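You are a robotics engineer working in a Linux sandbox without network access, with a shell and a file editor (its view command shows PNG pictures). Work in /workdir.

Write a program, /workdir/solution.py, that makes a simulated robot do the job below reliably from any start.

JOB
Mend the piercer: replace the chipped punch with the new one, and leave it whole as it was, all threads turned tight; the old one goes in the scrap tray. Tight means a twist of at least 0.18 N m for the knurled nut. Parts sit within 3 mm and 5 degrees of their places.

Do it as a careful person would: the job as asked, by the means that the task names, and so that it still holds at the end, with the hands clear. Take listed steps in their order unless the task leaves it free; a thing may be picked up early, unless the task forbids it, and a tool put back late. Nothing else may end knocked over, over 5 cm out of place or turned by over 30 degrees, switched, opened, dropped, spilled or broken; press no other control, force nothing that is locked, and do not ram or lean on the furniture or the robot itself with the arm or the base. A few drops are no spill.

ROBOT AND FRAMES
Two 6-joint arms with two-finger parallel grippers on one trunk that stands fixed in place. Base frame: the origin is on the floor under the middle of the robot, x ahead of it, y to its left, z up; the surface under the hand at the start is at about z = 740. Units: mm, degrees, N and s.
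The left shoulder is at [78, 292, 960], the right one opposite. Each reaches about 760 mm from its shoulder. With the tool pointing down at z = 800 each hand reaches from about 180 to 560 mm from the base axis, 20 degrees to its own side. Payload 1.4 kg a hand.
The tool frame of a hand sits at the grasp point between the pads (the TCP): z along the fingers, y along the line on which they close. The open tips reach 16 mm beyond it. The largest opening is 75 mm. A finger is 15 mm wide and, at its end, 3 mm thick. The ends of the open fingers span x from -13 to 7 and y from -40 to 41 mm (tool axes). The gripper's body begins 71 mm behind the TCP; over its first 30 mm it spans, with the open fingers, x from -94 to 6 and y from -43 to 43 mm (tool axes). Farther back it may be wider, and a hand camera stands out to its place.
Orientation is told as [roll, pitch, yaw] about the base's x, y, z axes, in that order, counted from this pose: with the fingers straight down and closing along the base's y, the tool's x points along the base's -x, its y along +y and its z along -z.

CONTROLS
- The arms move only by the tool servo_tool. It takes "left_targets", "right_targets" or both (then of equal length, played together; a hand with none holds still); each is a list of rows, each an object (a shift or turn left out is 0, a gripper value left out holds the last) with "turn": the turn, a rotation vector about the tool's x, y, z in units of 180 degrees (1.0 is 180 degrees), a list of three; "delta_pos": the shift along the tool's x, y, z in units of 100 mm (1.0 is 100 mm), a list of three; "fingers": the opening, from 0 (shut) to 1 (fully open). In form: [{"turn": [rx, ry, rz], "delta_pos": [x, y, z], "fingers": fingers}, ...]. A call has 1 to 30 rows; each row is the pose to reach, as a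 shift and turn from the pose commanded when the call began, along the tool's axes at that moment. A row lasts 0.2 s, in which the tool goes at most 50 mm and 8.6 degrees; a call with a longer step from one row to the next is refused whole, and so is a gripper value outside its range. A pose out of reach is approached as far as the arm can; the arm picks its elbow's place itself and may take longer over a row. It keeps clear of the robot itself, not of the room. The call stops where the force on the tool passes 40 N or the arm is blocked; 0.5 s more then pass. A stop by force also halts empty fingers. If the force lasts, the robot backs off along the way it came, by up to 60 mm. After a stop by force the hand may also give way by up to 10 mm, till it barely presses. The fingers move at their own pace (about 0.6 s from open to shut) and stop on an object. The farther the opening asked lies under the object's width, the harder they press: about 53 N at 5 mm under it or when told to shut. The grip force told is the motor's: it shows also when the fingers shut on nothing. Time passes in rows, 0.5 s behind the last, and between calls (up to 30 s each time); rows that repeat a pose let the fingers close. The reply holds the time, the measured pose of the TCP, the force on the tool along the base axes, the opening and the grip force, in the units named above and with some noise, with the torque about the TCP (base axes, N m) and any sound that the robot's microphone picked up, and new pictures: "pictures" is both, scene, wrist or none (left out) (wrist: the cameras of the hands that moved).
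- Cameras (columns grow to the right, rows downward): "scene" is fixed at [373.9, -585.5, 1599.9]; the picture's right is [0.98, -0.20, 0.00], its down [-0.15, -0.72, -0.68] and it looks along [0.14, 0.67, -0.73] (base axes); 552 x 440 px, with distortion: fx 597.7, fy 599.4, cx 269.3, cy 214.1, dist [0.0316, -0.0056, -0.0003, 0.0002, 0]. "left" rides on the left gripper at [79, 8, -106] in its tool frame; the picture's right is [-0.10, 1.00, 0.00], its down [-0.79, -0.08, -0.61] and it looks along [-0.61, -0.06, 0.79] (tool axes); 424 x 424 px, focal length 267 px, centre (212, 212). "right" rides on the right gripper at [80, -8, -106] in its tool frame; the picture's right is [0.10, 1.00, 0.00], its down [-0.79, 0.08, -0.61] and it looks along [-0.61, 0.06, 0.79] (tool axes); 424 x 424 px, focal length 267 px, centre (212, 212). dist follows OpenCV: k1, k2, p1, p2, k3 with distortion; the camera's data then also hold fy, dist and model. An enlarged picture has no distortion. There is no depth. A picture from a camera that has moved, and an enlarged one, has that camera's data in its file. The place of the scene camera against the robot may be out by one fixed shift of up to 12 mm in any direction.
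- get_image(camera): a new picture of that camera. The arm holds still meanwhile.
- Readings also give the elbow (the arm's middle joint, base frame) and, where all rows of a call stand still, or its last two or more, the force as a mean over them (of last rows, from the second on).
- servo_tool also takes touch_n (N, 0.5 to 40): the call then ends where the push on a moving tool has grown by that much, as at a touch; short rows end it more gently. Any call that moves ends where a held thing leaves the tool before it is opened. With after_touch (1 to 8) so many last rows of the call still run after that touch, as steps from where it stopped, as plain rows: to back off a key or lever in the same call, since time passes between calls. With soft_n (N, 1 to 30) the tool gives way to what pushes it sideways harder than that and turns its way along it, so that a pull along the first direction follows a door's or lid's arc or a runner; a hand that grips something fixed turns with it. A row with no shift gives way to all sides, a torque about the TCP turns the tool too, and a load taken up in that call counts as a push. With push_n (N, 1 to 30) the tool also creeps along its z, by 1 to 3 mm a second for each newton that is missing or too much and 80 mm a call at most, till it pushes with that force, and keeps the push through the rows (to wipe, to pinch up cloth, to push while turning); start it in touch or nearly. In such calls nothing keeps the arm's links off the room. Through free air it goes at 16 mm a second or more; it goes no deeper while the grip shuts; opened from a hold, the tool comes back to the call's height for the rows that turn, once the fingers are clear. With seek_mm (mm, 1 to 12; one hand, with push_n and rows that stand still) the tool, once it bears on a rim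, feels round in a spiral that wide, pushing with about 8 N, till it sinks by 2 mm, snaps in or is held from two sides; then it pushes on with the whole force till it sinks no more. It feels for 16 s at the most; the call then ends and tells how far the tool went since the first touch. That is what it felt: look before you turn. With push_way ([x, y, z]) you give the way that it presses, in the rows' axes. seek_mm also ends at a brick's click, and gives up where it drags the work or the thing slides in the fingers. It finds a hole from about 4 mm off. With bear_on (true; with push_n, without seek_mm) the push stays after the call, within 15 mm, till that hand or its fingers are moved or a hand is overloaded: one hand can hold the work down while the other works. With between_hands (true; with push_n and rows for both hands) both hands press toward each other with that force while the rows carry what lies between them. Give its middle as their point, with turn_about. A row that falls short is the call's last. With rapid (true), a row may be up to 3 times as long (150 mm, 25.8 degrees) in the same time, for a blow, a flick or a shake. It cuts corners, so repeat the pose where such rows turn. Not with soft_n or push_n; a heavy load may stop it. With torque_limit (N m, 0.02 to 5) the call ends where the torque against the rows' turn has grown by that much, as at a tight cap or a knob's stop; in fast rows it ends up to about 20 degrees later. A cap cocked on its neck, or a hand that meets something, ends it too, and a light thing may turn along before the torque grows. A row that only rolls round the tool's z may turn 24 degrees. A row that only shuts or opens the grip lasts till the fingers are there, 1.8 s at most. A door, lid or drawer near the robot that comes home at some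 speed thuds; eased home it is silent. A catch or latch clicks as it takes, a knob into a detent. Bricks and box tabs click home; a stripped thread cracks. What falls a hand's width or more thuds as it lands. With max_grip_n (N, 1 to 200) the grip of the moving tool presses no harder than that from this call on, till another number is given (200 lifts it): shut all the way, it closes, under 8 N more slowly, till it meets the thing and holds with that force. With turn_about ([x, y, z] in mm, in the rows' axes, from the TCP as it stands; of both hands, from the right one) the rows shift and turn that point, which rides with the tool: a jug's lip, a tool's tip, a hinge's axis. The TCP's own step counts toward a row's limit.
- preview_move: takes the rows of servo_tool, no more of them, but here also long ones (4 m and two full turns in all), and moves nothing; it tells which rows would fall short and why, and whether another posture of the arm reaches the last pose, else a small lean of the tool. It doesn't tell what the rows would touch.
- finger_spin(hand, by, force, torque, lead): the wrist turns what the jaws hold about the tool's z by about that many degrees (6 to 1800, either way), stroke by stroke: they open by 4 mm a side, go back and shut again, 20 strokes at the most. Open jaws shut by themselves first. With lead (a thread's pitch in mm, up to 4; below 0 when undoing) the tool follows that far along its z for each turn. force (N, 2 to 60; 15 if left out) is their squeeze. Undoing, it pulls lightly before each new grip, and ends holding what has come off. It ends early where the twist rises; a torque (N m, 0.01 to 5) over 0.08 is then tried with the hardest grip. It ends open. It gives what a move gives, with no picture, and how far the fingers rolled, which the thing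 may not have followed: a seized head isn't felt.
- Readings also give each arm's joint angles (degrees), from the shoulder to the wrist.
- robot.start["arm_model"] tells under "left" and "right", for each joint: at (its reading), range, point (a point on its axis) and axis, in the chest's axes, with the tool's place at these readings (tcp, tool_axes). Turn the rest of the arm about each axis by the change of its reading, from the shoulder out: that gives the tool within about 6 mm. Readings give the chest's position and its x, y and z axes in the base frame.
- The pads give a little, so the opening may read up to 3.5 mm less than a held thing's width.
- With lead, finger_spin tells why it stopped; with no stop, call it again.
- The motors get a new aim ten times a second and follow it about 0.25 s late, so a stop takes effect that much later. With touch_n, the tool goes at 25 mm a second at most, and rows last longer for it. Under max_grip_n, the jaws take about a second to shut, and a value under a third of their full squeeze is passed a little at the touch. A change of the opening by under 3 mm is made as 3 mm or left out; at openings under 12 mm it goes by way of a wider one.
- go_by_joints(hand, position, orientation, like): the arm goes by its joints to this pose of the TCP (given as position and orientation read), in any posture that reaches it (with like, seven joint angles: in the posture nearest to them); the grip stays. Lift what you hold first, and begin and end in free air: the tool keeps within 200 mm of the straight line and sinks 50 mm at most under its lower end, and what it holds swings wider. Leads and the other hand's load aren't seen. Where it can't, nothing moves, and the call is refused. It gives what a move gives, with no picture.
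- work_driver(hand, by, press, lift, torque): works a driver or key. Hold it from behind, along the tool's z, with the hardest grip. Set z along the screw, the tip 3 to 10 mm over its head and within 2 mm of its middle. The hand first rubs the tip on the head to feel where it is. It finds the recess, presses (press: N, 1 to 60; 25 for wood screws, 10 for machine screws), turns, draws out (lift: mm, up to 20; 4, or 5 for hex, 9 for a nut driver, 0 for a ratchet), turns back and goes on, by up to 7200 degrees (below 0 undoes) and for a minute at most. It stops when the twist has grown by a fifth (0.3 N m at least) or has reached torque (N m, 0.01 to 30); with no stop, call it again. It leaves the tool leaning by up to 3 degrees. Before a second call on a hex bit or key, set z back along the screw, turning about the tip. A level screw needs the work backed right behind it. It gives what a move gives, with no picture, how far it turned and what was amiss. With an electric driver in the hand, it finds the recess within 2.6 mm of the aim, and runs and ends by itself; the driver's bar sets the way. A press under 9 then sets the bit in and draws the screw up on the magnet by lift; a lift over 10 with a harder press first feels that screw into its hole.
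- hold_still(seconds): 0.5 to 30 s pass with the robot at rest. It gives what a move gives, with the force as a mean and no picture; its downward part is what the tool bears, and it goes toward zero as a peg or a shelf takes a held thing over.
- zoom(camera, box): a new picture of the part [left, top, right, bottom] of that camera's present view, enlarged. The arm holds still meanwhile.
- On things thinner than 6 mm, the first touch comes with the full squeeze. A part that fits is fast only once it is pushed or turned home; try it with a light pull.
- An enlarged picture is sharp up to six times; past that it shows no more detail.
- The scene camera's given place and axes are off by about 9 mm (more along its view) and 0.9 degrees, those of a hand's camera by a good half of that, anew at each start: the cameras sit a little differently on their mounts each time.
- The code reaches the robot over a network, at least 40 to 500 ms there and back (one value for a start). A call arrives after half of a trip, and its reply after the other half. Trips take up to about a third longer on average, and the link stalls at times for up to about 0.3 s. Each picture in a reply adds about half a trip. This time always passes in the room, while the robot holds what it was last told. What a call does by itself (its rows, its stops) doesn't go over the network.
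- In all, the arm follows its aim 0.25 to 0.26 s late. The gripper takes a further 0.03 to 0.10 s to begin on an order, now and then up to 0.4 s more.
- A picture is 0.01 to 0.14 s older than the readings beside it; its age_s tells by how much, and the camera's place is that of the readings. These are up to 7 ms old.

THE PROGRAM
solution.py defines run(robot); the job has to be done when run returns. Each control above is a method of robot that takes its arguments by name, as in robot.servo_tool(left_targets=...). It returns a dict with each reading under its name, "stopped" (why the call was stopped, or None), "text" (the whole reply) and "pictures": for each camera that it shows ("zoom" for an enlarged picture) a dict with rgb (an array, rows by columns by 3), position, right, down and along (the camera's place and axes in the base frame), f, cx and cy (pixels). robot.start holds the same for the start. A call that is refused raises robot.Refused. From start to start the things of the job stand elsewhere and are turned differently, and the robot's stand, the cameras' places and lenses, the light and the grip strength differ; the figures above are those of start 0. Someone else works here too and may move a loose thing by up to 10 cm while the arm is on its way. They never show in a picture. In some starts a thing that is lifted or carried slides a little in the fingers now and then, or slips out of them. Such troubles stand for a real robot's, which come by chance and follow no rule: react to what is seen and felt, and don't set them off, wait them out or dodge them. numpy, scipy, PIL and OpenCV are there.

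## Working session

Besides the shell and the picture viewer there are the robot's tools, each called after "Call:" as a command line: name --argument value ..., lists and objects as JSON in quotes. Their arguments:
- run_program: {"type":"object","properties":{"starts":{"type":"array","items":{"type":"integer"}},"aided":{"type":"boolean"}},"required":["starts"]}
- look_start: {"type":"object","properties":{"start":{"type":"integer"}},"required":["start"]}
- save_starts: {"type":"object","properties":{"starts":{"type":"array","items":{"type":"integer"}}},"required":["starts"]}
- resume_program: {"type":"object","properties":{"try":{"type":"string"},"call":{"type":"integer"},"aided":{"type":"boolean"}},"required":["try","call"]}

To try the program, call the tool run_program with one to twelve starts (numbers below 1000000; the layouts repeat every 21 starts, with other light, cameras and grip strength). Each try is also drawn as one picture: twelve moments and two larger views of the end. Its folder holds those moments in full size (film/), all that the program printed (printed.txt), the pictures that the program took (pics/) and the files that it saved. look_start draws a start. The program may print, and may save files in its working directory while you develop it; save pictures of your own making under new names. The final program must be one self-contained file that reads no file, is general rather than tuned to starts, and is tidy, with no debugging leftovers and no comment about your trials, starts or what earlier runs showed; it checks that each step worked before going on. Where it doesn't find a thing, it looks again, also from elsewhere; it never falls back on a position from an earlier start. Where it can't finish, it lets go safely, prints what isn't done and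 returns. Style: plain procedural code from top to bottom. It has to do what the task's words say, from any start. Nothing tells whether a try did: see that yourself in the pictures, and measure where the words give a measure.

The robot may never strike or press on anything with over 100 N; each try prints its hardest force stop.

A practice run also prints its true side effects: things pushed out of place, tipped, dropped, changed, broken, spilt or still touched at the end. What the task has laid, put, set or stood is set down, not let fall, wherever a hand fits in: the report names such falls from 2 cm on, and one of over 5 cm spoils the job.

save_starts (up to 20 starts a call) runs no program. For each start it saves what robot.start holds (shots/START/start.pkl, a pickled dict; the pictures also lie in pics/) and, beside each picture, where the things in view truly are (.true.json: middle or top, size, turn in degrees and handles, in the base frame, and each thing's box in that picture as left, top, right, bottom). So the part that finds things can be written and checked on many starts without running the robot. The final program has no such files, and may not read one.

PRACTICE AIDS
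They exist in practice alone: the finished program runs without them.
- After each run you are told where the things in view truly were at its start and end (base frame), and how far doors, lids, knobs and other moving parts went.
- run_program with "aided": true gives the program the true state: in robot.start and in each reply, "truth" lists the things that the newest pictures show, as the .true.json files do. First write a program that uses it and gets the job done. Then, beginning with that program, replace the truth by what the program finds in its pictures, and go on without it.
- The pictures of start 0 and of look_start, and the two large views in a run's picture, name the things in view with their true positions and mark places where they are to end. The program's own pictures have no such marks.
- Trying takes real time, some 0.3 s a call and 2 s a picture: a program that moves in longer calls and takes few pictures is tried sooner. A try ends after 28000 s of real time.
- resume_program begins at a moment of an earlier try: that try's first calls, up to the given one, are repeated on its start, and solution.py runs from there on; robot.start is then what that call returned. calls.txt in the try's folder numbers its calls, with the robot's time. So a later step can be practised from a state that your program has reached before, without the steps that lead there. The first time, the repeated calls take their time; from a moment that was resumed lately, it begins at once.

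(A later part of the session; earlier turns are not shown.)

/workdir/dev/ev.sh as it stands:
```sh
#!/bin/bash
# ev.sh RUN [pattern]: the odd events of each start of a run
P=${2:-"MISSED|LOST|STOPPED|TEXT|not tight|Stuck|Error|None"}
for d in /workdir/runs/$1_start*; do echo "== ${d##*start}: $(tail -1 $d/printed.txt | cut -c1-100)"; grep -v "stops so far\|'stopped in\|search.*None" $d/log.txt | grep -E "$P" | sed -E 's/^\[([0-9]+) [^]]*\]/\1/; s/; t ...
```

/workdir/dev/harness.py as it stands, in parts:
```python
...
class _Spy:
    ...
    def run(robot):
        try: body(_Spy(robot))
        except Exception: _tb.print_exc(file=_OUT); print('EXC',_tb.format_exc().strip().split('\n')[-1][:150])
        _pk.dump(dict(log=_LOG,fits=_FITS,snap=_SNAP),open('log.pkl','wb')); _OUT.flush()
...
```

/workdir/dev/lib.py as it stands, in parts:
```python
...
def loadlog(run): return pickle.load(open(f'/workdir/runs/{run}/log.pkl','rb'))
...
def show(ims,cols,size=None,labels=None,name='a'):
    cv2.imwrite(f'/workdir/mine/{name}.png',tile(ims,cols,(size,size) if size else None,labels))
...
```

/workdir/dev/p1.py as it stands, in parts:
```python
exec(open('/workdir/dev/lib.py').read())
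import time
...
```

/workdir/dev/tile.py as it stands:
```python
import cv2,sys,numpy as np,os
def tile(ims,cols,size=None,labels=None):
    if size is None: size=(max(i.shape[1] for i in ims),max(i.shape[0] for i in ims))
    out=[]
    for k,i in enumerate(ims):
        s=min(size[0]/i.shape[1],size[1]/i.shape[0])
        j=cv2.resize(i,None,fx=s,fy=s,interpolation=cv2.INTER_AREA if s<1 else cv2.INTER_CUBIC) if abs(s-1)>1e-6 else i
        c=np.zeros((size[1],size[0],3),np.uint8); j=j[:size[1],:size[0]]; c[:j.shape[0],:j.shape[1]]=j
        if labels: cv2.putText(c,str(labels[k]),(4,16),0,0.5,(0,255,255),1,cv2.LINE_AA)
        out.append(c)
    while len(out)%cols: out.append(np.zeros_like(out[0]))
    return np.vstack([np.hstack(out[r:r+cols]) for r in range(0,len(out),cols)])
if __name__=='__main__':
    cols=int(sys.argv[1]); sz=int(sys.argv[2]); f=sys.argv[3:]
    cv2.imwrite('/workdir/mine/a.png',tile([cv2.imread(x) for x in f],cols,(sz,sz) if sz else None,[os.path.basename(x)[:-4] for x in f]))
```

```bash
cd /workdir && for a in "13 438 462" "16 330 352" "16 444 456" "19 381 392"; do set -- $a; echo "-- $a"; awk -F'[][]' -v a=$2 -v b=$3 '$2>=a && $2<=b' runs/022_start$1/all.txt | grep -v "fit#\|short\|TEXT\|agree" | sed 's/; the commanded.*//; s/  */ /g' | cut -c1-110; done; ls runs/022_start12/pics | sed -n '100,104p'
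```

```text
-- 13 438 462
[439] confirm chipped punch 0.7 [ 0.3 -0.49 11.44]
[439] close in [0.15 0.45 0.49] [ 0.04 -0.14 -0.23]
[441] STOPPED servo_tool stopped in row 7 (left hand): the held thing left the tool
[441] rose [ 2.15 -1.73 -25.78 -0.01 -0.01 0. ]
[442] rose [ 2.29 -2.02 3.97 -0.01 -0.02 0. ]
[443] LOST chipped punch
[447] confirm tray 0.79 [ 31.5 207.46 -0.33]
[447] on seat? chipped punch 0.77 [-0.06 -0.16 11.4 ]
[447] plan chipped punch in_the_tray 0.58 left tilt 25 yaw -60
[450] confirm chipped punch 0.68 [ 0.16 -0.56 10.99]
[453] confirm chipped punch 0.72 [ 0.02 -0.49 11.21]
[453] close in [-1.75 -1.21 39.55] [-0.1 0.25 -0.24]
[456] confirm chipped punch 0.72 [ 0.17 -0.51 11.55]
[456] close in [-1.28 -0.35 1.33] [ 0.1 0.32 -0.12]
[458] rose [-1.87 -0.18 -2.85 0.01 0.01 0. ]
-- 16 330 352
[333] grip 0.7706880179978047 [ 0.07 -0.4 -0.59 0. -0. -0. ]
[333] confirm stand 0.88 [ 38.87 -199.23 -0.59]
[333] confirm new punch 0.76 [ 102.37 -211.49 -2.09]
[334] STOPPED servo_tool stopped in row 12 (left hand): the held thing left the tool
[334] LOST plate
[335] rose [ 2.82 -0.43 1.88 -0. -0.01 0. ]
[339] confirm stand 0.87 [ 39.22 -199.48 -1.22]
[339] confirm new punch 0.78 [ 102.02 -209.14 -2.49]
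[339] on seat? plate 0.51 [-1.38 0.66 13.77]
[339] confirm right nut 0.73 [-100.72 -158.07 -2.08]
[339] plan plate on_the_strip -0.5 left tilt 10 yaw -90
[342] confirm plate 0.67 [ 2.67 0.43 12. ]
[345] confirm plate 0.0 [0.65 0.18 9.19]
[345] MISSED plate
[346] rose [ 0.38 1.76 -2. 0.01 -0. -0. ]
[349] confirm stand 0.91 [ 39.46 -201.26 -1.65]
[349] confirm new punch 0.7 [ 102.04 -211.56 -2.7 ]
[349] on seat? plate 0.46 [-0.62 1.63 14.02]
[349] search plate 0.965570486438421 [-104.02 0.97 -0.56]
[349] plan plate on_the_strip 0.76 left tilt 10 yaw -90
[352] confirm plate 0.96 [-104.24 1.4 -0.23]
-- 16 444 456
[444] confirm plate 0.88 [-104.79 -0.7 -0.04]
[444] close in [-0.33 0.69 0.59] [-0.2 -0.11 -0.21]
[446] STOPPED servo_tool stopped in row 7 (left hand): the held thing left the tool
[446] rose [ 11.4 -7.25 -23.2 -0.03 -0.05 0. ]
[447] rose [ 9.48 -6.56 16.28 -0.03 -0.04 -0. ]
[448] LOST plate
[453] confirm stand 0.76 [ 39.21 -200.52 -1.88]
[453] confirm chipped punch 0.47 [ 30.59 210.01 4.22]
[453] search plate 0.9205557608971856 [-107.95 -0.42 0.62]
[453] plan plate on_the_holder 0.5 left tilt 25 yaw -91
-- 19 381 392
[381] confirm new punch 0.38 [ 7.03 -187.02 -0.5 ]
[381] close in [-1.47 0.32 0.33] [0.31 0.2 0.07]
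[383] STOPPED servo_tool stopped in row 7 (left hand): the held thing left the tool
[383] rose [ 4.12 -2.74 -33.69 -0.02 -0.02 0. ]
[384] rose [ 4.71 -2.89 14.64 -0.02 -0.03 0. ]
[385] LOST new punch
[389] confirm stand 0.65 [ 42.34 -200.14 -1.84]
[389] search new punch 0.6742493950219222 [ 2.7 -189.02 -0.37]
[389] confirm right nut 0.63 [-102.92 -152.74 3.42]
[389] plan new punch on_the_holder 0.29 left tilt 35 yaw -30
[392] confirm new punch 0.46 [ 3.78 -188.63 1.03]
243_left.png
246_left.json
246_left.png
249_left.json
249_left.png
```

```bash
cd /workdir && cat > dev/pv.py <<'E'
# pv.py COLS SIZE RUN:CALL[:x,y,half] ... : the pictures nearest after these calls
exec(open('/workdir/dev/lib.py').read())
ims=[];lab=[];C={}
for a in sys.argv[3:]:
    run,call,*c=a.split(':'); run=run.replace('_','_start')
    if run not in C: C[run]=loadlog(run)['fits']
    f=next(f for f in C[run] if f['call']>=int(call)); im=f['picture']['rgb'][:,:,::-1].astype(float)
    if c:
        x,y,h=map(int,c[0].split(',')); im=im[max(0,y-h):y+h,max(0,x-h):x+h]
    ims.append(np.clip(im*min(2.5,100/np.median(im)),0,255).astype(np.uint8)); lab.append('%s %d'%(run,f['call']))
show([cv2.resize(i,(int(sys.argv[2]),)*2,interpolation=cv2.INTER_CUBIC) for i in ims],int(sys.argv[1]),int(sys.argv[2]),lab)
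E
python3 dev/pv.py 3 424 022_12:310 022_12:319 022_13:447 022_16:338 022_19:389 022_6:394
```

```text
(no output)
```

View /workdir/mine/a.png

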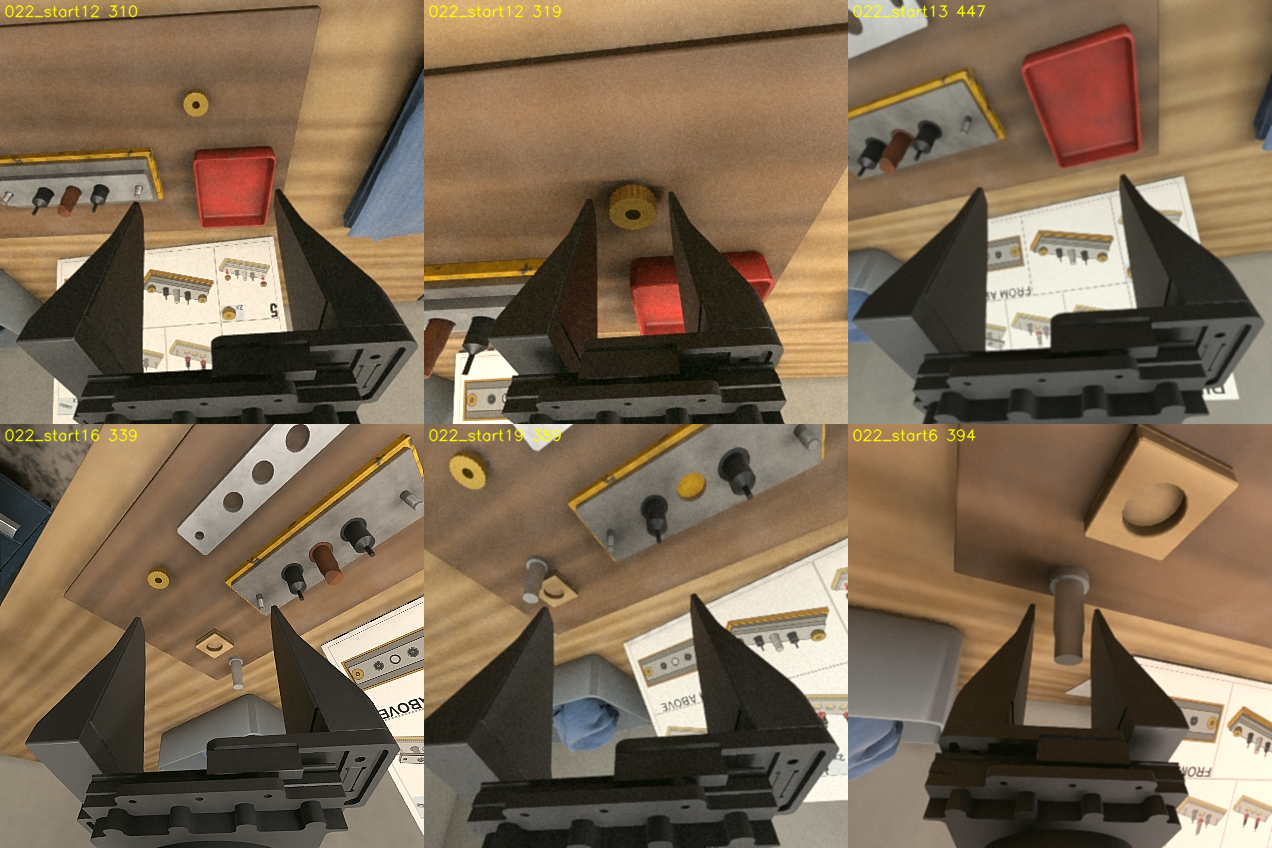

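```bash
cd /workdir
for a in "13 100 119" "18 398 405"; do set -- $a; echo "-- $a"; awk -F'[][]' -v a=$2 -v b=$3 '$2>=a && $2<=b' runs/022_start$1/all.txt | grep -v "short\|TEXT\|agree" | sed 's/; the commanded.*//; s/  */ /g' | cut -c1-100; done; grep strokes runs/022_start13/log.txt | head -2; grep -h "search stand" runs/022_start{6,12,13,15}/log.txt | head -8 | cut -c1-90; python3 dev/pv.py 3 400 022_13:110 022_13:116 022_18:404; cat dev/b1.py
```

```text
-- 13 100 119
[100] fit#68 HOLDER sc 0.71 n 418 [-0.2 -0. -0.3 -0. 0.5 0. ]
[100] fit#69 NUT sc 0.64 n 135 [ 0. -0. -0.1 -0. 0.1 -0. ]
[100] confirm right nut 0.64 [ -0.03 -84.03 31.25]
[100] close in [-7.65 -3.4 -5.48] [ 0.66 -1.27 -0.19]
[103] fit#70 HOLDER sc 0.71 n 404 [-2.9 -1.1 -0.3 -0.2 0.6 0.2]
[103] fit#71 NUT sc 0.69 n 123 [-0. -0. -0. 0. 0. 0.]
[103] confirm right nut 0.69 [ -0.03 -84.01 31.24]
[103] close in [ 7.44 3.03 15.1 ] [ 2.62 -5.56 0.05]
[106] fit#72 HOLDER sc 0.69 n 423 [ 0.6 0.2 0.2 -0. 0.1 0.1]
[106] fit#73 NUT sc 0.66 n 134 [-0. -0. 0.1 0.1 -0.1 -0. ]
[106] confirm right nut 0.66 [ -0.05 -84. 31.38]
[106] close in [ 3.31 1.36 11.73] [ 2.2 -4.5 0.09]
[109] fit#74 HOLDER sc 0.71 n 435 [ 0.3 0.4 -0.2 0.1 0.1 0.1]
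[109] fit#75 NUT sc 0.67 n 135 [ 0. -0.1 -0.1 0.1 0. -0. ]
[109] confirm right nut 0.67 [ -0.08 -84.07 31.29]
[109] close in [-5.28 -1.89 0.78] [ 1.28 -2.04 0.06]
[116] fit#76 HOLDER sc 0.70 n 179 [-6.1 -6.6 -9.3 -1. -0.1 -0.5]
[116] fit#77 NUT sc 0.00 n 0 [0. 0. 0. 0. 0. 0.]
[116] confirm right nut 0.0 [ -0. -84. 31.29]
[116] MISSED right nut
[117] rose [42.8 13.26 -4.28 0.09 -0.22 -0.02]
[118] STOPPED servo_tool stopped in row 16 (right hand): the arm was blocked
-- 18 398 405
[398] fit#165 HOLDER sc 0.71 n 404 [-0.6 1.5 0.2 0.1 0.7 0.2]
[398] fit#166 PLATE sc 0.91 n 62 [ 0.4 -0.2 0.8 0.3 0. 0.1]
[398] confirm plate 0.91 [ 0.37 -0.18 19.83]
[398] put plate holder [ 0.37 -0.18 19.83]
[398] plan left nut on_the_holder 0.82 left tilt 15 yaw -15
[401] fit#167 HOLDER sc 0.69 n 560 [ 3.7 3.5 -5. -0.3 -1.2 -0.2]
[401] fit#168 NUT sc 0.66 n 135 [ 0.2 0.3 0.4 -0. -0. 0. ]
[401] confirm left nut 0.66 [-105.63 161.59 1.56]
[404] fit#169 HOLDER sc 0.67 n 304 [ 1.1 -1.6 -1.7 -0.6 -0.8 -0.4]
[404] fit#170 NUT sc 0.03 n 135 [-1.9 -3.9 -0.2 -0. -0. -0. ]
[404] confirm left nut 0.03 [-108.51 158.36 1.36]
[404] MISSED left nut
[405] rose [ 1.95 -0.18 1.64 -0. -0.01 0. ]
[20 t39 w65] strokes right 10 -53 107 [39, 38]
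[120 t267 w377] strokes right 35 -14 86 [84, 67]
[11 t19 w36] search stand 0.15123497090549687 [124.85 245.87   0.04]
[20 t40 w66] search stand 0.0978905526634511 [122.02 241.65  -0.37]
[141 t347 w453] search stand 0.22945827648885234 [128.89 -30.9    0.24]
[322 t797 w957] search stand 0.8470526120780341 [  40.09 -199.68   -1.12]
[11 t19 w39] search stand 0.13127071837149124 [136.81 231.99   0.75]
[20 t39 w69] search stand 0.25754499526757185 [ 137.82 -249.05    0.03]
[184 t430 w574] search stand 0.792261313132615 [  39.83 -200.74   -0.91]
[11 t20 w34] search stand 0.1227576918191218 [125.19 221.73   0.37]
exec(open('/workdir/dev/lib.py').read())
import time
def solid_of(f):
    return f['group']
def bench(runs,names,variant=None,step=1,null=True):
    out={}
    for r in runs:
        F=loadlog(r)['fits']
        for name in names:
            good=[f for f in F if f['name']==name and (f['found']['score']>0.55 or name=='NUT' and f['reach']<=14 and f['found']['score']>0.25 and f['tries']==2 and f['firmness'][5,5]>1e4 and f['firmness'][0,0]>0.012)][::step][:8]
            sc=[];nu=[];dz=[]
            for f in good:
                g=fit(f['picture'],f['group'],f['guess'],f['others'],f['firmness'],f['reach'],f['tries']); sc.append(g['score']); dz.append(gap(f['found']['pose'],g['pose'])[:3])
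                if null and name not in('HOLDER','other'):
                    for d in ((-60,0,-30),(0,45,0)):
                        n=fit(f['picture'],f['group'],f['found']['pose']@frame(d),f['others'],f['firmness'],10)
                        if n['count']>40: nu.append(n['score'])
            if sc: print('%-12s %-10s'%(r,name),'old',np.array([f['found']['score'] for f in good]).round(2),'new',np.round(sc,2),'null %.2f'%max(nu,default=0),'d',np.abs(dz).max(0).round(1))
R=['018_start0','018_start2','018_start18','018_start19']
```

View /workdir/mine/a.png

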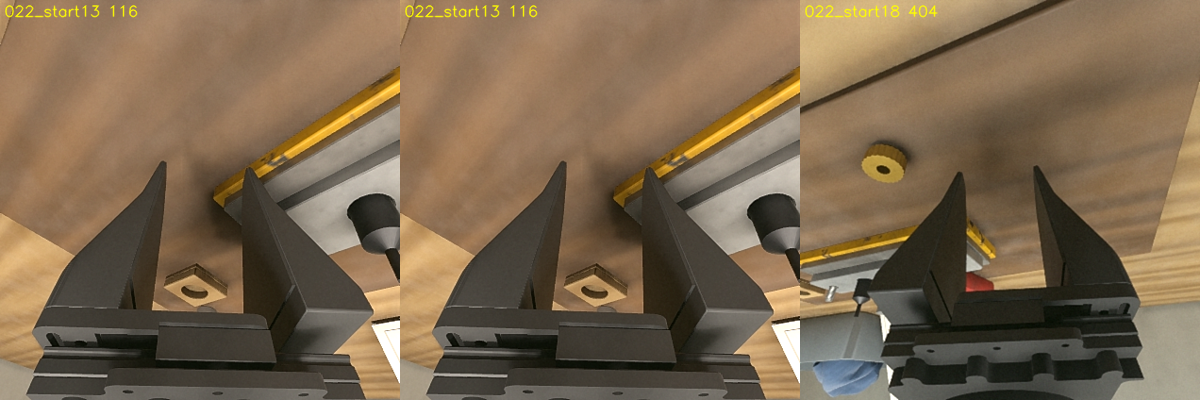

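```bash
cd /workdir && awk -F'[][]' '$2>=78 && $2<=118' runs/022_start13/all.txt | grep "short\|close in\|agree" | sed 's/  */ /g; s/drag.*q3/q3/' | cut -c1-150 | tail -22; python3 - <<'E'
import pickle,numpy as np
L=pickle.load(open('/workdir/runs/022_start13/log.pkl','rb'))['log']
for k in range(109,119):
    n,kw,r=L[k-1]
    if n in('servo_tool','go_by_joints'): print(k,n,kw if n!='go_by_joints' else '',r['right_joint angles'],r['right_gripper_width'],r['right_force'])
E
```

```text
[78] short [-0.02 0.16 0.28 0.1 -0.13 -0.27] [ 1. 1. -1. 1. 1. 1.] sag [-0.02 -0.89 0.3 -0.39 0.01 -0.14] q3 26
[80] close in [-6.23 -3.13 9.14] [ 0.79 -1.75 -0.25]
[81] short [-0.02 1.23 -1.12 0.83 -0.24 0.03] [ 1. 1. -1. -1. 1. 1.] sag [-0.03 -0.32 -0.27 0.03 -0.11 -0.12] q3 26
[83] close in [-1.98 -1.53 13.24] [ 1.25 -2.99 -0.01]
[84] short [-0.04 0.33 -0.93 0.91 0.12 -0.12] [ 1. 1. -1. -0. 1. 1.] sag [-0.05 -0.16 -0.73 0.03 -0.05 -0.18] q3 26
[89] short [ 0.15 0.54 -1.07 0.46 0.4 0.21] [-1. 1. 1. -1. 1. 1.] sag [ 0.01 0.06 -1.16 0.21 0.11 -0.1 ] q3 26
[91] close in [-6.11 -0.49 4.68] [ 1.23 -1.74 0.35]
[92] short [-0.01 -0.09 0.6 0.27 -0.06 0.17] [ 1. 1. -1. -1. 1. 1.] sag [ 0.01 0.02 -0.86 0.34 0.08 -0.01] q3 26
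[94] close in [-3.1 -4.27 7.66] [ 1.19 -2.31 -0.12]
[95] short [ 0.04 -0.07 -0.27 -0.07 0.01 0.06] [ 1. 1. 0. -1. 1. 1.] sag [ 0.03 -0.02 -0.86 0.31 0.09 0.02] q3 26
[97] close in [-5.53 -2.81 5.18] [ 0.9 -2.07 -0.01]
[98] short [ 0.03 -3.36 4.34 -2.41 0.02 -0.2 ] [ 1. 1. -0. -1. 1. 1.] sag [ 0.04 -0.59 -0.86 -0.26 0.1 -0.08] q3 26
[100] close in [-7.65 -3.4 -5.48] [ 0.66 -1.27 -0.19]
[101] short [ 0.05 2.21 -3.03 3.16 -0.06 0.22] [ 1. 1. 1. -1. 1. 1.] sag [ 0.07 -0.02 -1.43 0.31 0.07 0.02] q3 26
[103] close in [ 7.44 3.03 15.1 ] [ 2.62 -5.56 0.05]
[104] short [ 0.02 2.07 -2.59 2.79 -0. 0.14] [ 1. 1. -1. -1. 1. 1.] sag [ 0.08 0.55 -1.72 0.88 0.06 0.09] q3 26
[106] close in [ 3.31 1.36 11.73] [ 2.2 -4.5 0.09]
[107] short [ 0.04 0.44 -1.18 1.18 0.3 0.09] [ 1. 1. -1. -1. 1. 1.] sag [ 0.1 0.78 -1.72 1.45 0.21 0.14] q3 26
[109] close in [-5.28 -1.89 0.78] [ 1.28 -2.04 0.06]
[110] short [-0.03 0.67 -1. -0.14 -0.07 -0.06] [ 1. 1. -1. -1. 1. 1.] sag [ 0.08 1.11 -1.72 1.38 0.18 0.11] q3 26
[114] short [-0.96 3.52 -2.24 -3.15 2.88 0.8 ] [-1. 1. -1. 1. 1. 1.] sag [-0.31 1.57 -1.72 0.93 0.64 0.43] q3 26
[117] short [ 0.48 -2.75 5.68 -3.1 -0.81 -0.54] [-0. -1. -1. -1. 0. 0.] sag [-0.31 1.22 -1.38 0.58 0.64 0.43] q3 26
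110 servo_tool {} [25.9, 72.7, 0.0, 26.8, 81.2, 100.0, 75.4] 42.2 [-5.2, -2.5, 0.3]
111 servo_tool {'max_grip_n': 40} [26.1, 77.1, 0.0, 21.0, 83.6, 100.1, 76.2] 24.8 [3.5, 0.9, 1.6]
112 servo_tool {} [28.2, 73.8, 0.0, 25.9, 79.2, 79.9, -82.2] 24.8 [-3.0, -0.8, -3.7]
113 servo_tool {} [28.2, 73.0, 0.0, 27.2, 80.1, 79.8, -82.2] 41.6 [-2.1, -1.7, -0.7]
114 servo_tool {} [26.8, 75.1, 0.0, 28.2, 88.1, 97.0, 74.5] 41.2 [-7.3, 0.4, 9.1]
117 servo_tool {} [26.4, 72.8, 0.0, 19.5, 88.6, 97.8, 75.1] 41.6 [0.9, -0.5, -0.7]
118 servo_tool {} [27.2, 39.1, 0.0, 66.6, 62.0, 91.4, -0.5] 74.6 [-1.8, -1.1, -1.2]
```

```bash
cd /workdir && wc -l src/*.py
```

```text
   95 src/10_head.py
   76 src/20_shapes.py
  189 src/30_sight.py
  221 src/40_arm.py
  154 src/50_look.py
  120 src/60_reach.py
  226 src/70_handle.py
  106 src/80_nuts.py
   91 src/90_run.py
 1278 total
```

```bash
cd /workdir && cat src/10_head.py src/20_shapes.py src/30_sight.py
```

```text
"""Mends the piercer: nuts off, plate off, punch changed, plate on, nuts on and tight.

Lengths are in mm. Poses are 4 x 4 matrices. Unless a name says otherwise they are in the bench frame: its origin
lies on the board under the middle of the punch holder, y runs along the holder and z points up.
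"""
import cv2
import numpy as np
from scipy.spatial import ConvexHull, cKDTree
from scipy.spatial.transform import Rotation

HANDS = ('left', 'right')
FINGERS_DOWN = np.diag([-1.0, 1.0, -1.0])
UP = np.array([0.0, 0.0, 1.0])

WOOD, PAINT, STEEL, BRASS = (122, 88, 62), (195, 142, 22), (142, 139, 128), (160, 120, 38)
BLACK, RUST, RED, PINE = (42, 41, 40), (128, 52, 30), (170, 50, 38), (190, 145, 90)

FAINT_EDGE = 0.025          # the relative change of colour at which an edge counts half
SEEN, FOUND = 0.38, 0.5     # the share of its edges that shows a thing where it is expected, and anywhere else
SPARE = 16.0                # how much wider than a thing the fingers open

now = {}


# ---------------------------------------------------------------- poses

def turn(vector):
    return cv2.Rodrigues(np.array(vector, float))[0]


def turn_vector(axes):
    return Rotation.from_matrix(axes).as_rotvec()


def frame(position=(0, 0, 0), axes=None):
    pose = np.eye(4)
    pose[:3, 3] = position
    if axes is not None:
        pose[:3, :3] = axes
    return pose


def upright(x, y, z=0.0, yaw=0.0):
    return frame((x, y, z), turn(UP * np.radians(yaw)))


def inverse(pose):
    return frame(-pose[:3, :3].T @ pose[:3, 3], pose[:3, :3].T)


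def carry(pose, points):
    return np.asarray(points, float) @ pose[:3, :3].T + pose[:3, 3]


def nudge(pose, step):
    """Shifts and turns a pose along its own axes."""
    return pose @ frame(step[:3], turn(step[3:]))


def gap(pose, other):
    """The step that nudges pose to other."""
    between = inverse(pose) @ other
    return np.r_[between[:3, 3], turn_vector(between[:3, :3])]


def outer_gap(pose, other):
    """The shift and turn from pose to other, along the axes that both are told in."""
    return np.r_[other[:3, 3] - pose[:3, 3], turn_vector(other[:3, :3] @ pose[:3, :3].T)]


def raised(pose, height):
    return frame(UP * height) @ pose


def unit(vectors):
    return vectors / np.maximum(np.linalg.norm(vectors, axis=-1, keepdims=True), 1e-9)


def yaw_of(pose):
    return np.degrees(np.arctan2(-pose[0, 1], pose[1, 1]))


def lean_of(pose):
    return np.degrees(np.arccos(np.clip(pose[2, 2], -1, 1)))


def spread(*sizes):
    """A covariance from three sizes in mm and three in degrees."""
    return np.diag(np.r_[sizes[:3], np.radians(sizes[3:])] ** 2)


def firm(*sizes):
    return np.linalg.inv(spread(*sizes))


# ---------------------------------------------------------------- shapes of the parts and of the hand

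def line(start, end, step):
    """Points along a straight edge, each with the edge's direction."""
    start, end = np.array(start, float), np.array(end, float)
    count = max(1, int(np.linalg.norm(end - start) / step + 0.37))
    share = (np.arange(count)[:, None] + 0.5) / count
    return np.c_[start + share * (end - start), np.tile(unit(end - start), (count, 1))]


def ring(y, z, radius, step):
    count = max(10, int(2 * np.pi * radius / step + 0.37))
    angle = np.arange(count) * 2 * np.pi / count
    cos, sin = np.cos(angle), np.sin(angle)
    return np.c_[radius * cos, y + radius * sin, z + 0 * cos, -sin, cos, 0 * cos]


def hull(corners, colour, edges=(), holes=()):
    planes = np.unique(np.round(ConvexHull(corners).equations, 7), axis=0)
    return dict(planes=planes, colour=colour, holes=holes, edges=np.vstack([np.zeros((0, 6)), *edges]))


def slab(width, length, bottom, top, colour, corner=0.5, holes=(), at=(0, 0)):
    """A plate with cut corners and with round holes, given as (y, radius), on its middle line."""
    x, y = width / 2, length / 2
    rim = [(x, corner - y), (x, y - corner), (x - corner, y), (corner - x, y)]
    rim = [np.add(at, np.multiply(side, spot)) for side in (1, -1) for spot in rim]
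    edges = [line((*a, z), (*b, z), 4.0 if np.hypot(*(a - b)) > 85 else 2.0)
             for a, b in zip(rim, rim[1:] + rim[:1]) for z in (bottom, top) if np.hypot(*(a - b)) > 3]
    return hull([(*spot, z) for spot in rim for z in (bottom, top)], colour, edges, holes)


def lathe(profile, colour, rims, y=0.0, step=2.0):
    """A turned shape from (radius, z) pairs; rims picks the pairs that show as edges."""
    edges = [ring(y, profile[k][1], profile[k][0], step) for k in rims]
    return dict(profile=profile, colour=colour, y=y, step=step, edges=np.vstack([np.zeros((0, 6)), *edges]))


def finger_tips(opening):
    solids = []
    for side in (-1, 1):
        corners = np.array([(6, 0, 16), (-6.7, 0, 16), (-41.4, 1.35, -25), (6, 1.35, -25),
                            (6, 2.7, 16), (-6.7, 2.7, 16), (-41.4, 3.5, -25), (6, 10, -25)])
        corners[:, 1] = side * (corners[:, 1] + opening / 2)
        edges = [line(corners[0], corners[1], 1.0), line(corners[1], corners[2], 2.0), line(corners[0], corners[4], 0.45),
                 line(corners[4], (corners[4] + corners[7]) / 2, 1.0)]
        solids.append(hull(corners, BLACK, edges))
    return solids


def gripper(opening):
    """The gripper, a little oversize, for what it hides or may touch."""
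    tip = [(6.5, -0.3, 17), (-7.5, -0.3, 17), (6.5, 3.5, 17), (-7.5, 3.5, 17), (6.5, 10, -15), (6.5, -0.3, -71), (-84, -0.3, -71)]
    root = [(6.5, 0, -3), (6.5, 7, -3), (-23, 0, -3), (6.5, 0, -71), (6.5, 48, -71), (-84, 0, -71), (-84, 48, -71)]
    solids = [hull([(x, side * (y + opening / 2), z) for x, y, z in part], BLACK) for side in (-1, 1) for part in (tip, root)]
    return solids + [hull([(x, y, z) for x in (-94, 9) for y in (-60, 60) for z in (-62, -100)], BLACK)]


HAND_CAMERA = slab(110, 50, -135, -98, BLACK, at=(55, 0))

STUDS, POCKETS = (-84.0, 84.0), (-36.0, 0.0, 36.0)
POCKET_FLOOR, BLOCK_TOP, PLATE_TOP, THREAD_TOP, STUD_TOP, PUNCH_TOP = 12.0, 20.0, 30.0, 37.5, 47.0, 68.0

HOLDER = ([slab(80.1, 210.2, 0, 11.1, PAINT), slab(71, 199.2, 11.1, BLOCK_TOP, STEEL, 2, [(y, 12.8) for y in POCKETS])]
          + [lathe([(12.8, 12), (12.8, BLOCK_TOP)], STEEL, [1], y) for y in POCKETS]
          + [lathe([(3.95, BLOCK_TOP), (3.95, 45), (2.5, STUD_TOP), (0, STUD_TOP)], STEEL, [0], y) for y in STUDS]
          + [lathe([(12, 12), (12, 19.5), (8.8, 19.5), (8.8, 49.6), (2, 55.2), (2, 67.8), (0, 67.8)], BLACK, [1, 3, 5], y) for y in (-36, 36)])
PLATE_HOLES = [(y, 9.7) for y in POCKETS] + [(y, 4.9) for y in STUDS]
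PLATE = [slab(43.6, 196.2, 0, 10, STEEL, 3, PLATE_HOLES)] + [lathe([(radius, 0), (radius, 10)], STEEL, [1], y) for y, radius in PLATE_HOLES]
NUT = [lathe([(4.3, 0), (8, 0), (8, 4.8), (12.67, 4.8), (12.67, 15), (4.3, 15), (4.3, 0)], BRASS, [1, 3, 4, 5], step=1.2)]
NEW_PUNCH = [lathe([(0, 0), (12, 0), (12, 7.5), (8.75, 7.5), (8.75, 42), (7.9, 48), (7.8, 56), (0, 56)], STEEL, [1, 2, 6], step=1.5)]
OLD_PUNCH = [lathe([(0, 0), (12, 0), (12, 7.5), (8.75, 7.5), (8.75, 42), (7.8, 51), (0, 51)], RUST, [1, 2], step=1.5)]
TRAY = [slab(100, 129.3, 5, 24.5, RED, 5, [(y, 44) for y in (-15, 0, 15)]), hull([(x, y, z) for x in (-46, 46) for y in (-61, 61) for z in (0, 4)], RED)]
STAND = [slab(44, 44, 0, 12, PINE, holes=[(0, 13)]), slab(40, 40, 0, 4, PINE), lathe([(13, 4), (13, 12)], PINE, [1])]


# ---------------------------------------------------------------- fitting shapes to the edges in a picture

def outline(solids, eye):
    """All edge points of the solids, with the sides of the turned ones as the eye sees them."""
    found = [solid['edges'] for solid in solids]
    for solid in solids:
        profile = solid.get('profile', [])
        for (r0, z0), (r1, z1) in zip(profile, profile[1:]):
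            if z1 - z0 < 2.5:
                continue
            x, y = eye[0], eye[1] - solid['y']
            grazing = (r0 + (r1 - r0) / (z1 - z0) * (eye[2] - z0)) / np.hypot(x, y)
            if abs(grazing) < 1:
                for angle in np.arctan2(y, x) + np.array([-1, 1]) * np.arccos(grazing):
                    cos, sin = np.cos(angle), np.sin(angle)
                    found.append(line((r0 * cos, solid['y'] + r0 * sin, z0), (r1 * cos, solid['y'] + r1 * sin, z1), solid['step']))
    return np.vstack(found)


def surface_hits(solid, eye, rays):
    """For each surface of a solid: how far each ray goes to it, and how level it is there."""
    if 'planes' in solid:
        normals, offsets = solid['planes'][:, :3], solid['planes'][:, 3]
        slope = rays @ normals.T
        far = -(normals @ eye + offsets) / np.where(np.abs(slope) < 1e-9, 1e-9, slope)
        entry = np.where(slope <= -1e-9, far, -np.inf)
        depth = entry.max(1)
        hit = (depth > 0) & (depth < np.where(slope > -1e-9, far, np.inf).min(1))
        spot = eye + np.where(hit, depth, 0)[:, None] * rays
        for y, radius in solid['holes']:
            hit &= np.hypot(spot[:, 0], spot[:, 1] - y) > radius
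        return [(np.where(hit, depth, np.inf), np.abs(normals[entry.argmax(1), 2]))]
    eye, hits = eye - (0, solid['y'], 0), []
    for (r0, z0), (r1, z1) in zip(solid['profile'], solid['profile'][1:]):
        if z0 == z1:
            depth = (z0 - eye[2]) / (rays[:, 2] + 1e-12)
            radius = np.hypot(*(eye[:2] + depth[:, None] * rays[:, :2]).T)
            hits.append((np.where((depth > 0) & ((radius - r0) * (radius - r1) <= 0), depth, np.inf), 1.0))
            continue
        taper = (r1 - r0) / (z1 - z0)
        base, grow = r0 + taper * (eye[2] - z0), taper * rays[:, 2]
        a = (rays[:, :2] ** 2).sum(1) - grow ** 2 + 1e-12
        b = rays[:, :2] @ eye[:2] - base * grow
        square = b * b - a * (eye[:2] @ eye[:2] - base * base)
        for sign in (-1, 1):
            depth = (sign * np.sqrt(np.abs(square)) - b) / a
            z = eye[2] + depth * rays[:, 2]
            hit = (square > 0) & (depth > 0) & ((z - z0) * (z - z1) <= 0)
            hits.append((np.where(hit, depth, np.inf), abs(taper) / np.hypot(1, taper)))
    return hits


def cast(things, rays):
    """What each ray meets first among things, given as (solids, pose in the camera): depth, colour and index."""
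    nearest, which = np.full(len(rays), np.inf), np.full(len(rays), -1)
    colour = np.tile(np.array(WOOD, float), (len(rays), 1))
    for index, (solids, pose) in enumerate(things):
        eye, local = inverse(pose)[:3, 3], rays @ pose[:3, :3]
        for solid in solids:
            for depth, level in surface_hits(solid, eye, local):
                nearer = depth < nearest
                if nearer.any():
                    nearest[nearer], which[nearer] = depth[nearer], index
                    colour[nearer] = np.broadcast_to(0.6 + 0.4 * level, depth.shape)[nearer, None] * solid['colour']
    return nearest, colour, which


def project(picture, points):
    return points[..., :2] / np.maximum(points[..., 2:], 1.0) * picture['f'] + (picture['cx'] - 0.5, picture['cy'] - 0.5)


def rays_through(picture, pixels):
    return np.c_[(pixels - (picture['cx'] - 0.5, picture['cy'] - 0.5)) / picture['f'], np.ones(len(pixels))]


def in_picture(picture, points, border=4):
    pixels, size = project(picture, points), np.array(picture['rgb'].shape[1::-1])
    return (points[..., 2] > 30) & (pixels > border).all(-1) & (pixels < size - 1 - border).all(-1)


def sample(image, pixels):
    flat = pixels.reshape(len(pixels), -1, 2).astype(np.float32)
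    return cv2.remap(image, flat, None, cv2.INTER_LINEAR, borderMode=cv2.BORDER_REPLICATE).reshape(*pixels.shape[:-1], -1)


def smooth(picture, blur):
    return cv2.GaussianBlur(picture['rgb'].astype(np.float32), (0, 0), blur)


def relative(change, colour):
    """A change of colour as a share of that colour; brightness counts for less than hue, as it depends on the light."""
    change = change / (colour + 15)
    return change - 0.6 * change.mean(-1, keepdims=True)


def visible_edges(picture, things, others):
    """The edge points of things that should show: their places in the camera, normals and changes of colour."""
    points, ahead = [], []
    for solids, pose in things:
        samples = outline(solids, inverse(pose)[:3, 3])
        points.append(carry(pose, samples[:, :3]))
        ahead.append(carry(pose, samples[:, :3] + 0.1 * samples[:, 3:]))
    points, ahead = np.vstack(points), np.vstack(ahead)
    inside = in_picture(picture, points)
    points, pixels = points[inside], project(picture, points[inside])
    along = unit(project(picture, ahead[inside]) - pixels)
    normal = np.c_[-along[:, 1], along[:, 0]]
    side = np.clip(0.4 * picture['f'] / points[:, 2:], 0.6, 3) * normal
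    depth, colour, _ = cast(things + others, rays_through(picture, np.vstack([pixels - side, pixels, pixels + side])))
    depth, colour = np.split(depth, 3), np.split(colour, 3)
    contrast = relative(colour[2] - colour[0], (colour[2] + colour[0]) / 2)
    shows = (depth[1] > points[:, 2] - 1.0) & (np.linalg.norm(contrast, axis=1) > 0.04)
    return points[shows], normal[shows], unit(contrast[shows])


def response(change, contrast):
    """How strong a change of colour is, counted only as far as it is the expected one."""
    agree = np.maximum((change * contrast).sum(-1), 0)
    return agree * (agree / (np.linalg.norm(change, axis=-1) + 1e-6)) ** 2


def nearby_edges(image, pixels, normal, contrast, reach):
    """The three best edges along each normal: their offsets in pixels and their weights."""
    offsets = np.arange(-reach - 1, reach + 1.01, 0.5)
    across = pixels[:, None] + offsets[:, None] * normal[:, None]
    along = np.c_[normal[:, 1], -normal[:, 0]][:, None]
    profile = np.mean([sample(image, across + step * along) for step in (-1.2, 0, 1.2)], 0)
    change = relative(profile[:, 2:] - profile[:, :-2], profile.mean(1, keepdims=True))
    strength = response(change, contrast[:, None])
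    before, middle, after = strength[:, :-2], strength[:, 1:-1], strength[:, 2:]
    peak = np.where((middle > before) & (middle >= after), middle, 0)
    place = offsets[2:-2] + np.where(peak > 0, 0.25 * (before - after) / np.minimum(before + after - 2 * middle, -1e-6), 0)
    best = np.argsort(-peak, axis=1)[:, :3]
    peak = np.take_along_axis(peak, best, 1)
    return np.take_along_axis(place, best, 1), peak ** 2 / (peak ** 2 + FAINT_EDGE ** 2)


def placed(group, pose):
    return [(solids, pose @ within) for solids, within in group]


def likely_shifts(picture, group, pose, others, reach, count):
    """The pose, moved across the picture by up to reach mm to where its edges match best."""
    points, normal, contrast = visible_edges(picture, placed(group, pose), others)
    if len(points) < 10:
        return [pose]
    scale = picture['f'] / points[:, 2].mean()
    stride = max(1.5, reach * scale / 14)
    steps = np.arange(-reach * scale, reach * scale + 0.1, stride)
    grid = project(picture, points)[:, None, None] + np.stack(np.meshgrid(steps, steps), -1)
    image, side = smooth(picture, stride), stride * normal[:, None, None]
    before, after = sample(image, grid - side), sample(image, grid + side)
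    strength = response(relative(after - before, (after + before) / 2), contrast[:, None, None])
    score = (strength / (strength + 2 * FAINT_EDGE)).mean(0).astype(np.float32)
    rows, columns = np.nonzero(score >= cv2.dilate(score, np.ones((3, 3))))
    best = np.argsort(-score[rows, columns])[:count]
    return [frame((steps[columns[k]] / scale, steps[rows[k]] / scale, 0)) @ pose for k in best]


def snap(picture, group, pose, others, prior, firmness, widths):
    """Draws a pose onto the picture's edges, within ever narrower widths in pixels."""
    image = smooth(picture, 0.7)
    for width in widths:
        points, normal, contrast = visible_edges(picture, placed(group, pose), others)
        if len(points) < 12:
            return dict(pose=pose, score=0.0, count=0, information=np.zeros((6, 6)))
        offset, strength = nearby_edges(image, project(picture, points), normal, contrast, 2.5 * width + 1)
        by_shift = np.c_[normal, -(normal * points[:, :2]).sum(1) / points[:, 2]] * (picture['f'] / points[:, 2:]) @ pose[:3, :3]
        slope = np.c_[by_shift, np.cross(carry(inverse(pose), points), by_shift)]
        step = np.zeros(6)
        for _ in range(4):
            match = strength * np.exp(-0.5 * ((offset - (slope @ step)[:, None]) / width) ** 2)
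            weight = match / (match.sum(1, keepdims=True) + 0.15) / (2 * width) ** 2
            information = slope.T @ (slope * weight.sum(1)[:, None])
            step = np.linalg.solve(information + firmness, slope.T @ (weight * offset).sum(1) - firmness @ gap(prior, pose))
        pose = nudge(pose, step)
    return dict(pose=pose, score=match.max(1).mean(), count=len(points), information=information)


def fit(picture, group, guess, others, firmness, reach=0.0, tries=2):
    """Fits a rigid group, given as (solids, pose within the group), near a guess of its pose in the camera.

    The score tells what share of its edges was found.
    """
    starts = likely_shifts(picture, group, guess, others, reach, tries) if reach else [guess]
    fits = [snap(picture, group, start, others, guess, firmness, (6, 4, 2.5, 1.5, 1.0)) for start in starts]
    return snap(picture, group, max(fits, key=lambda found: found['score'])['pose'], others, guess, firmness, (1.0, 1.0))
```

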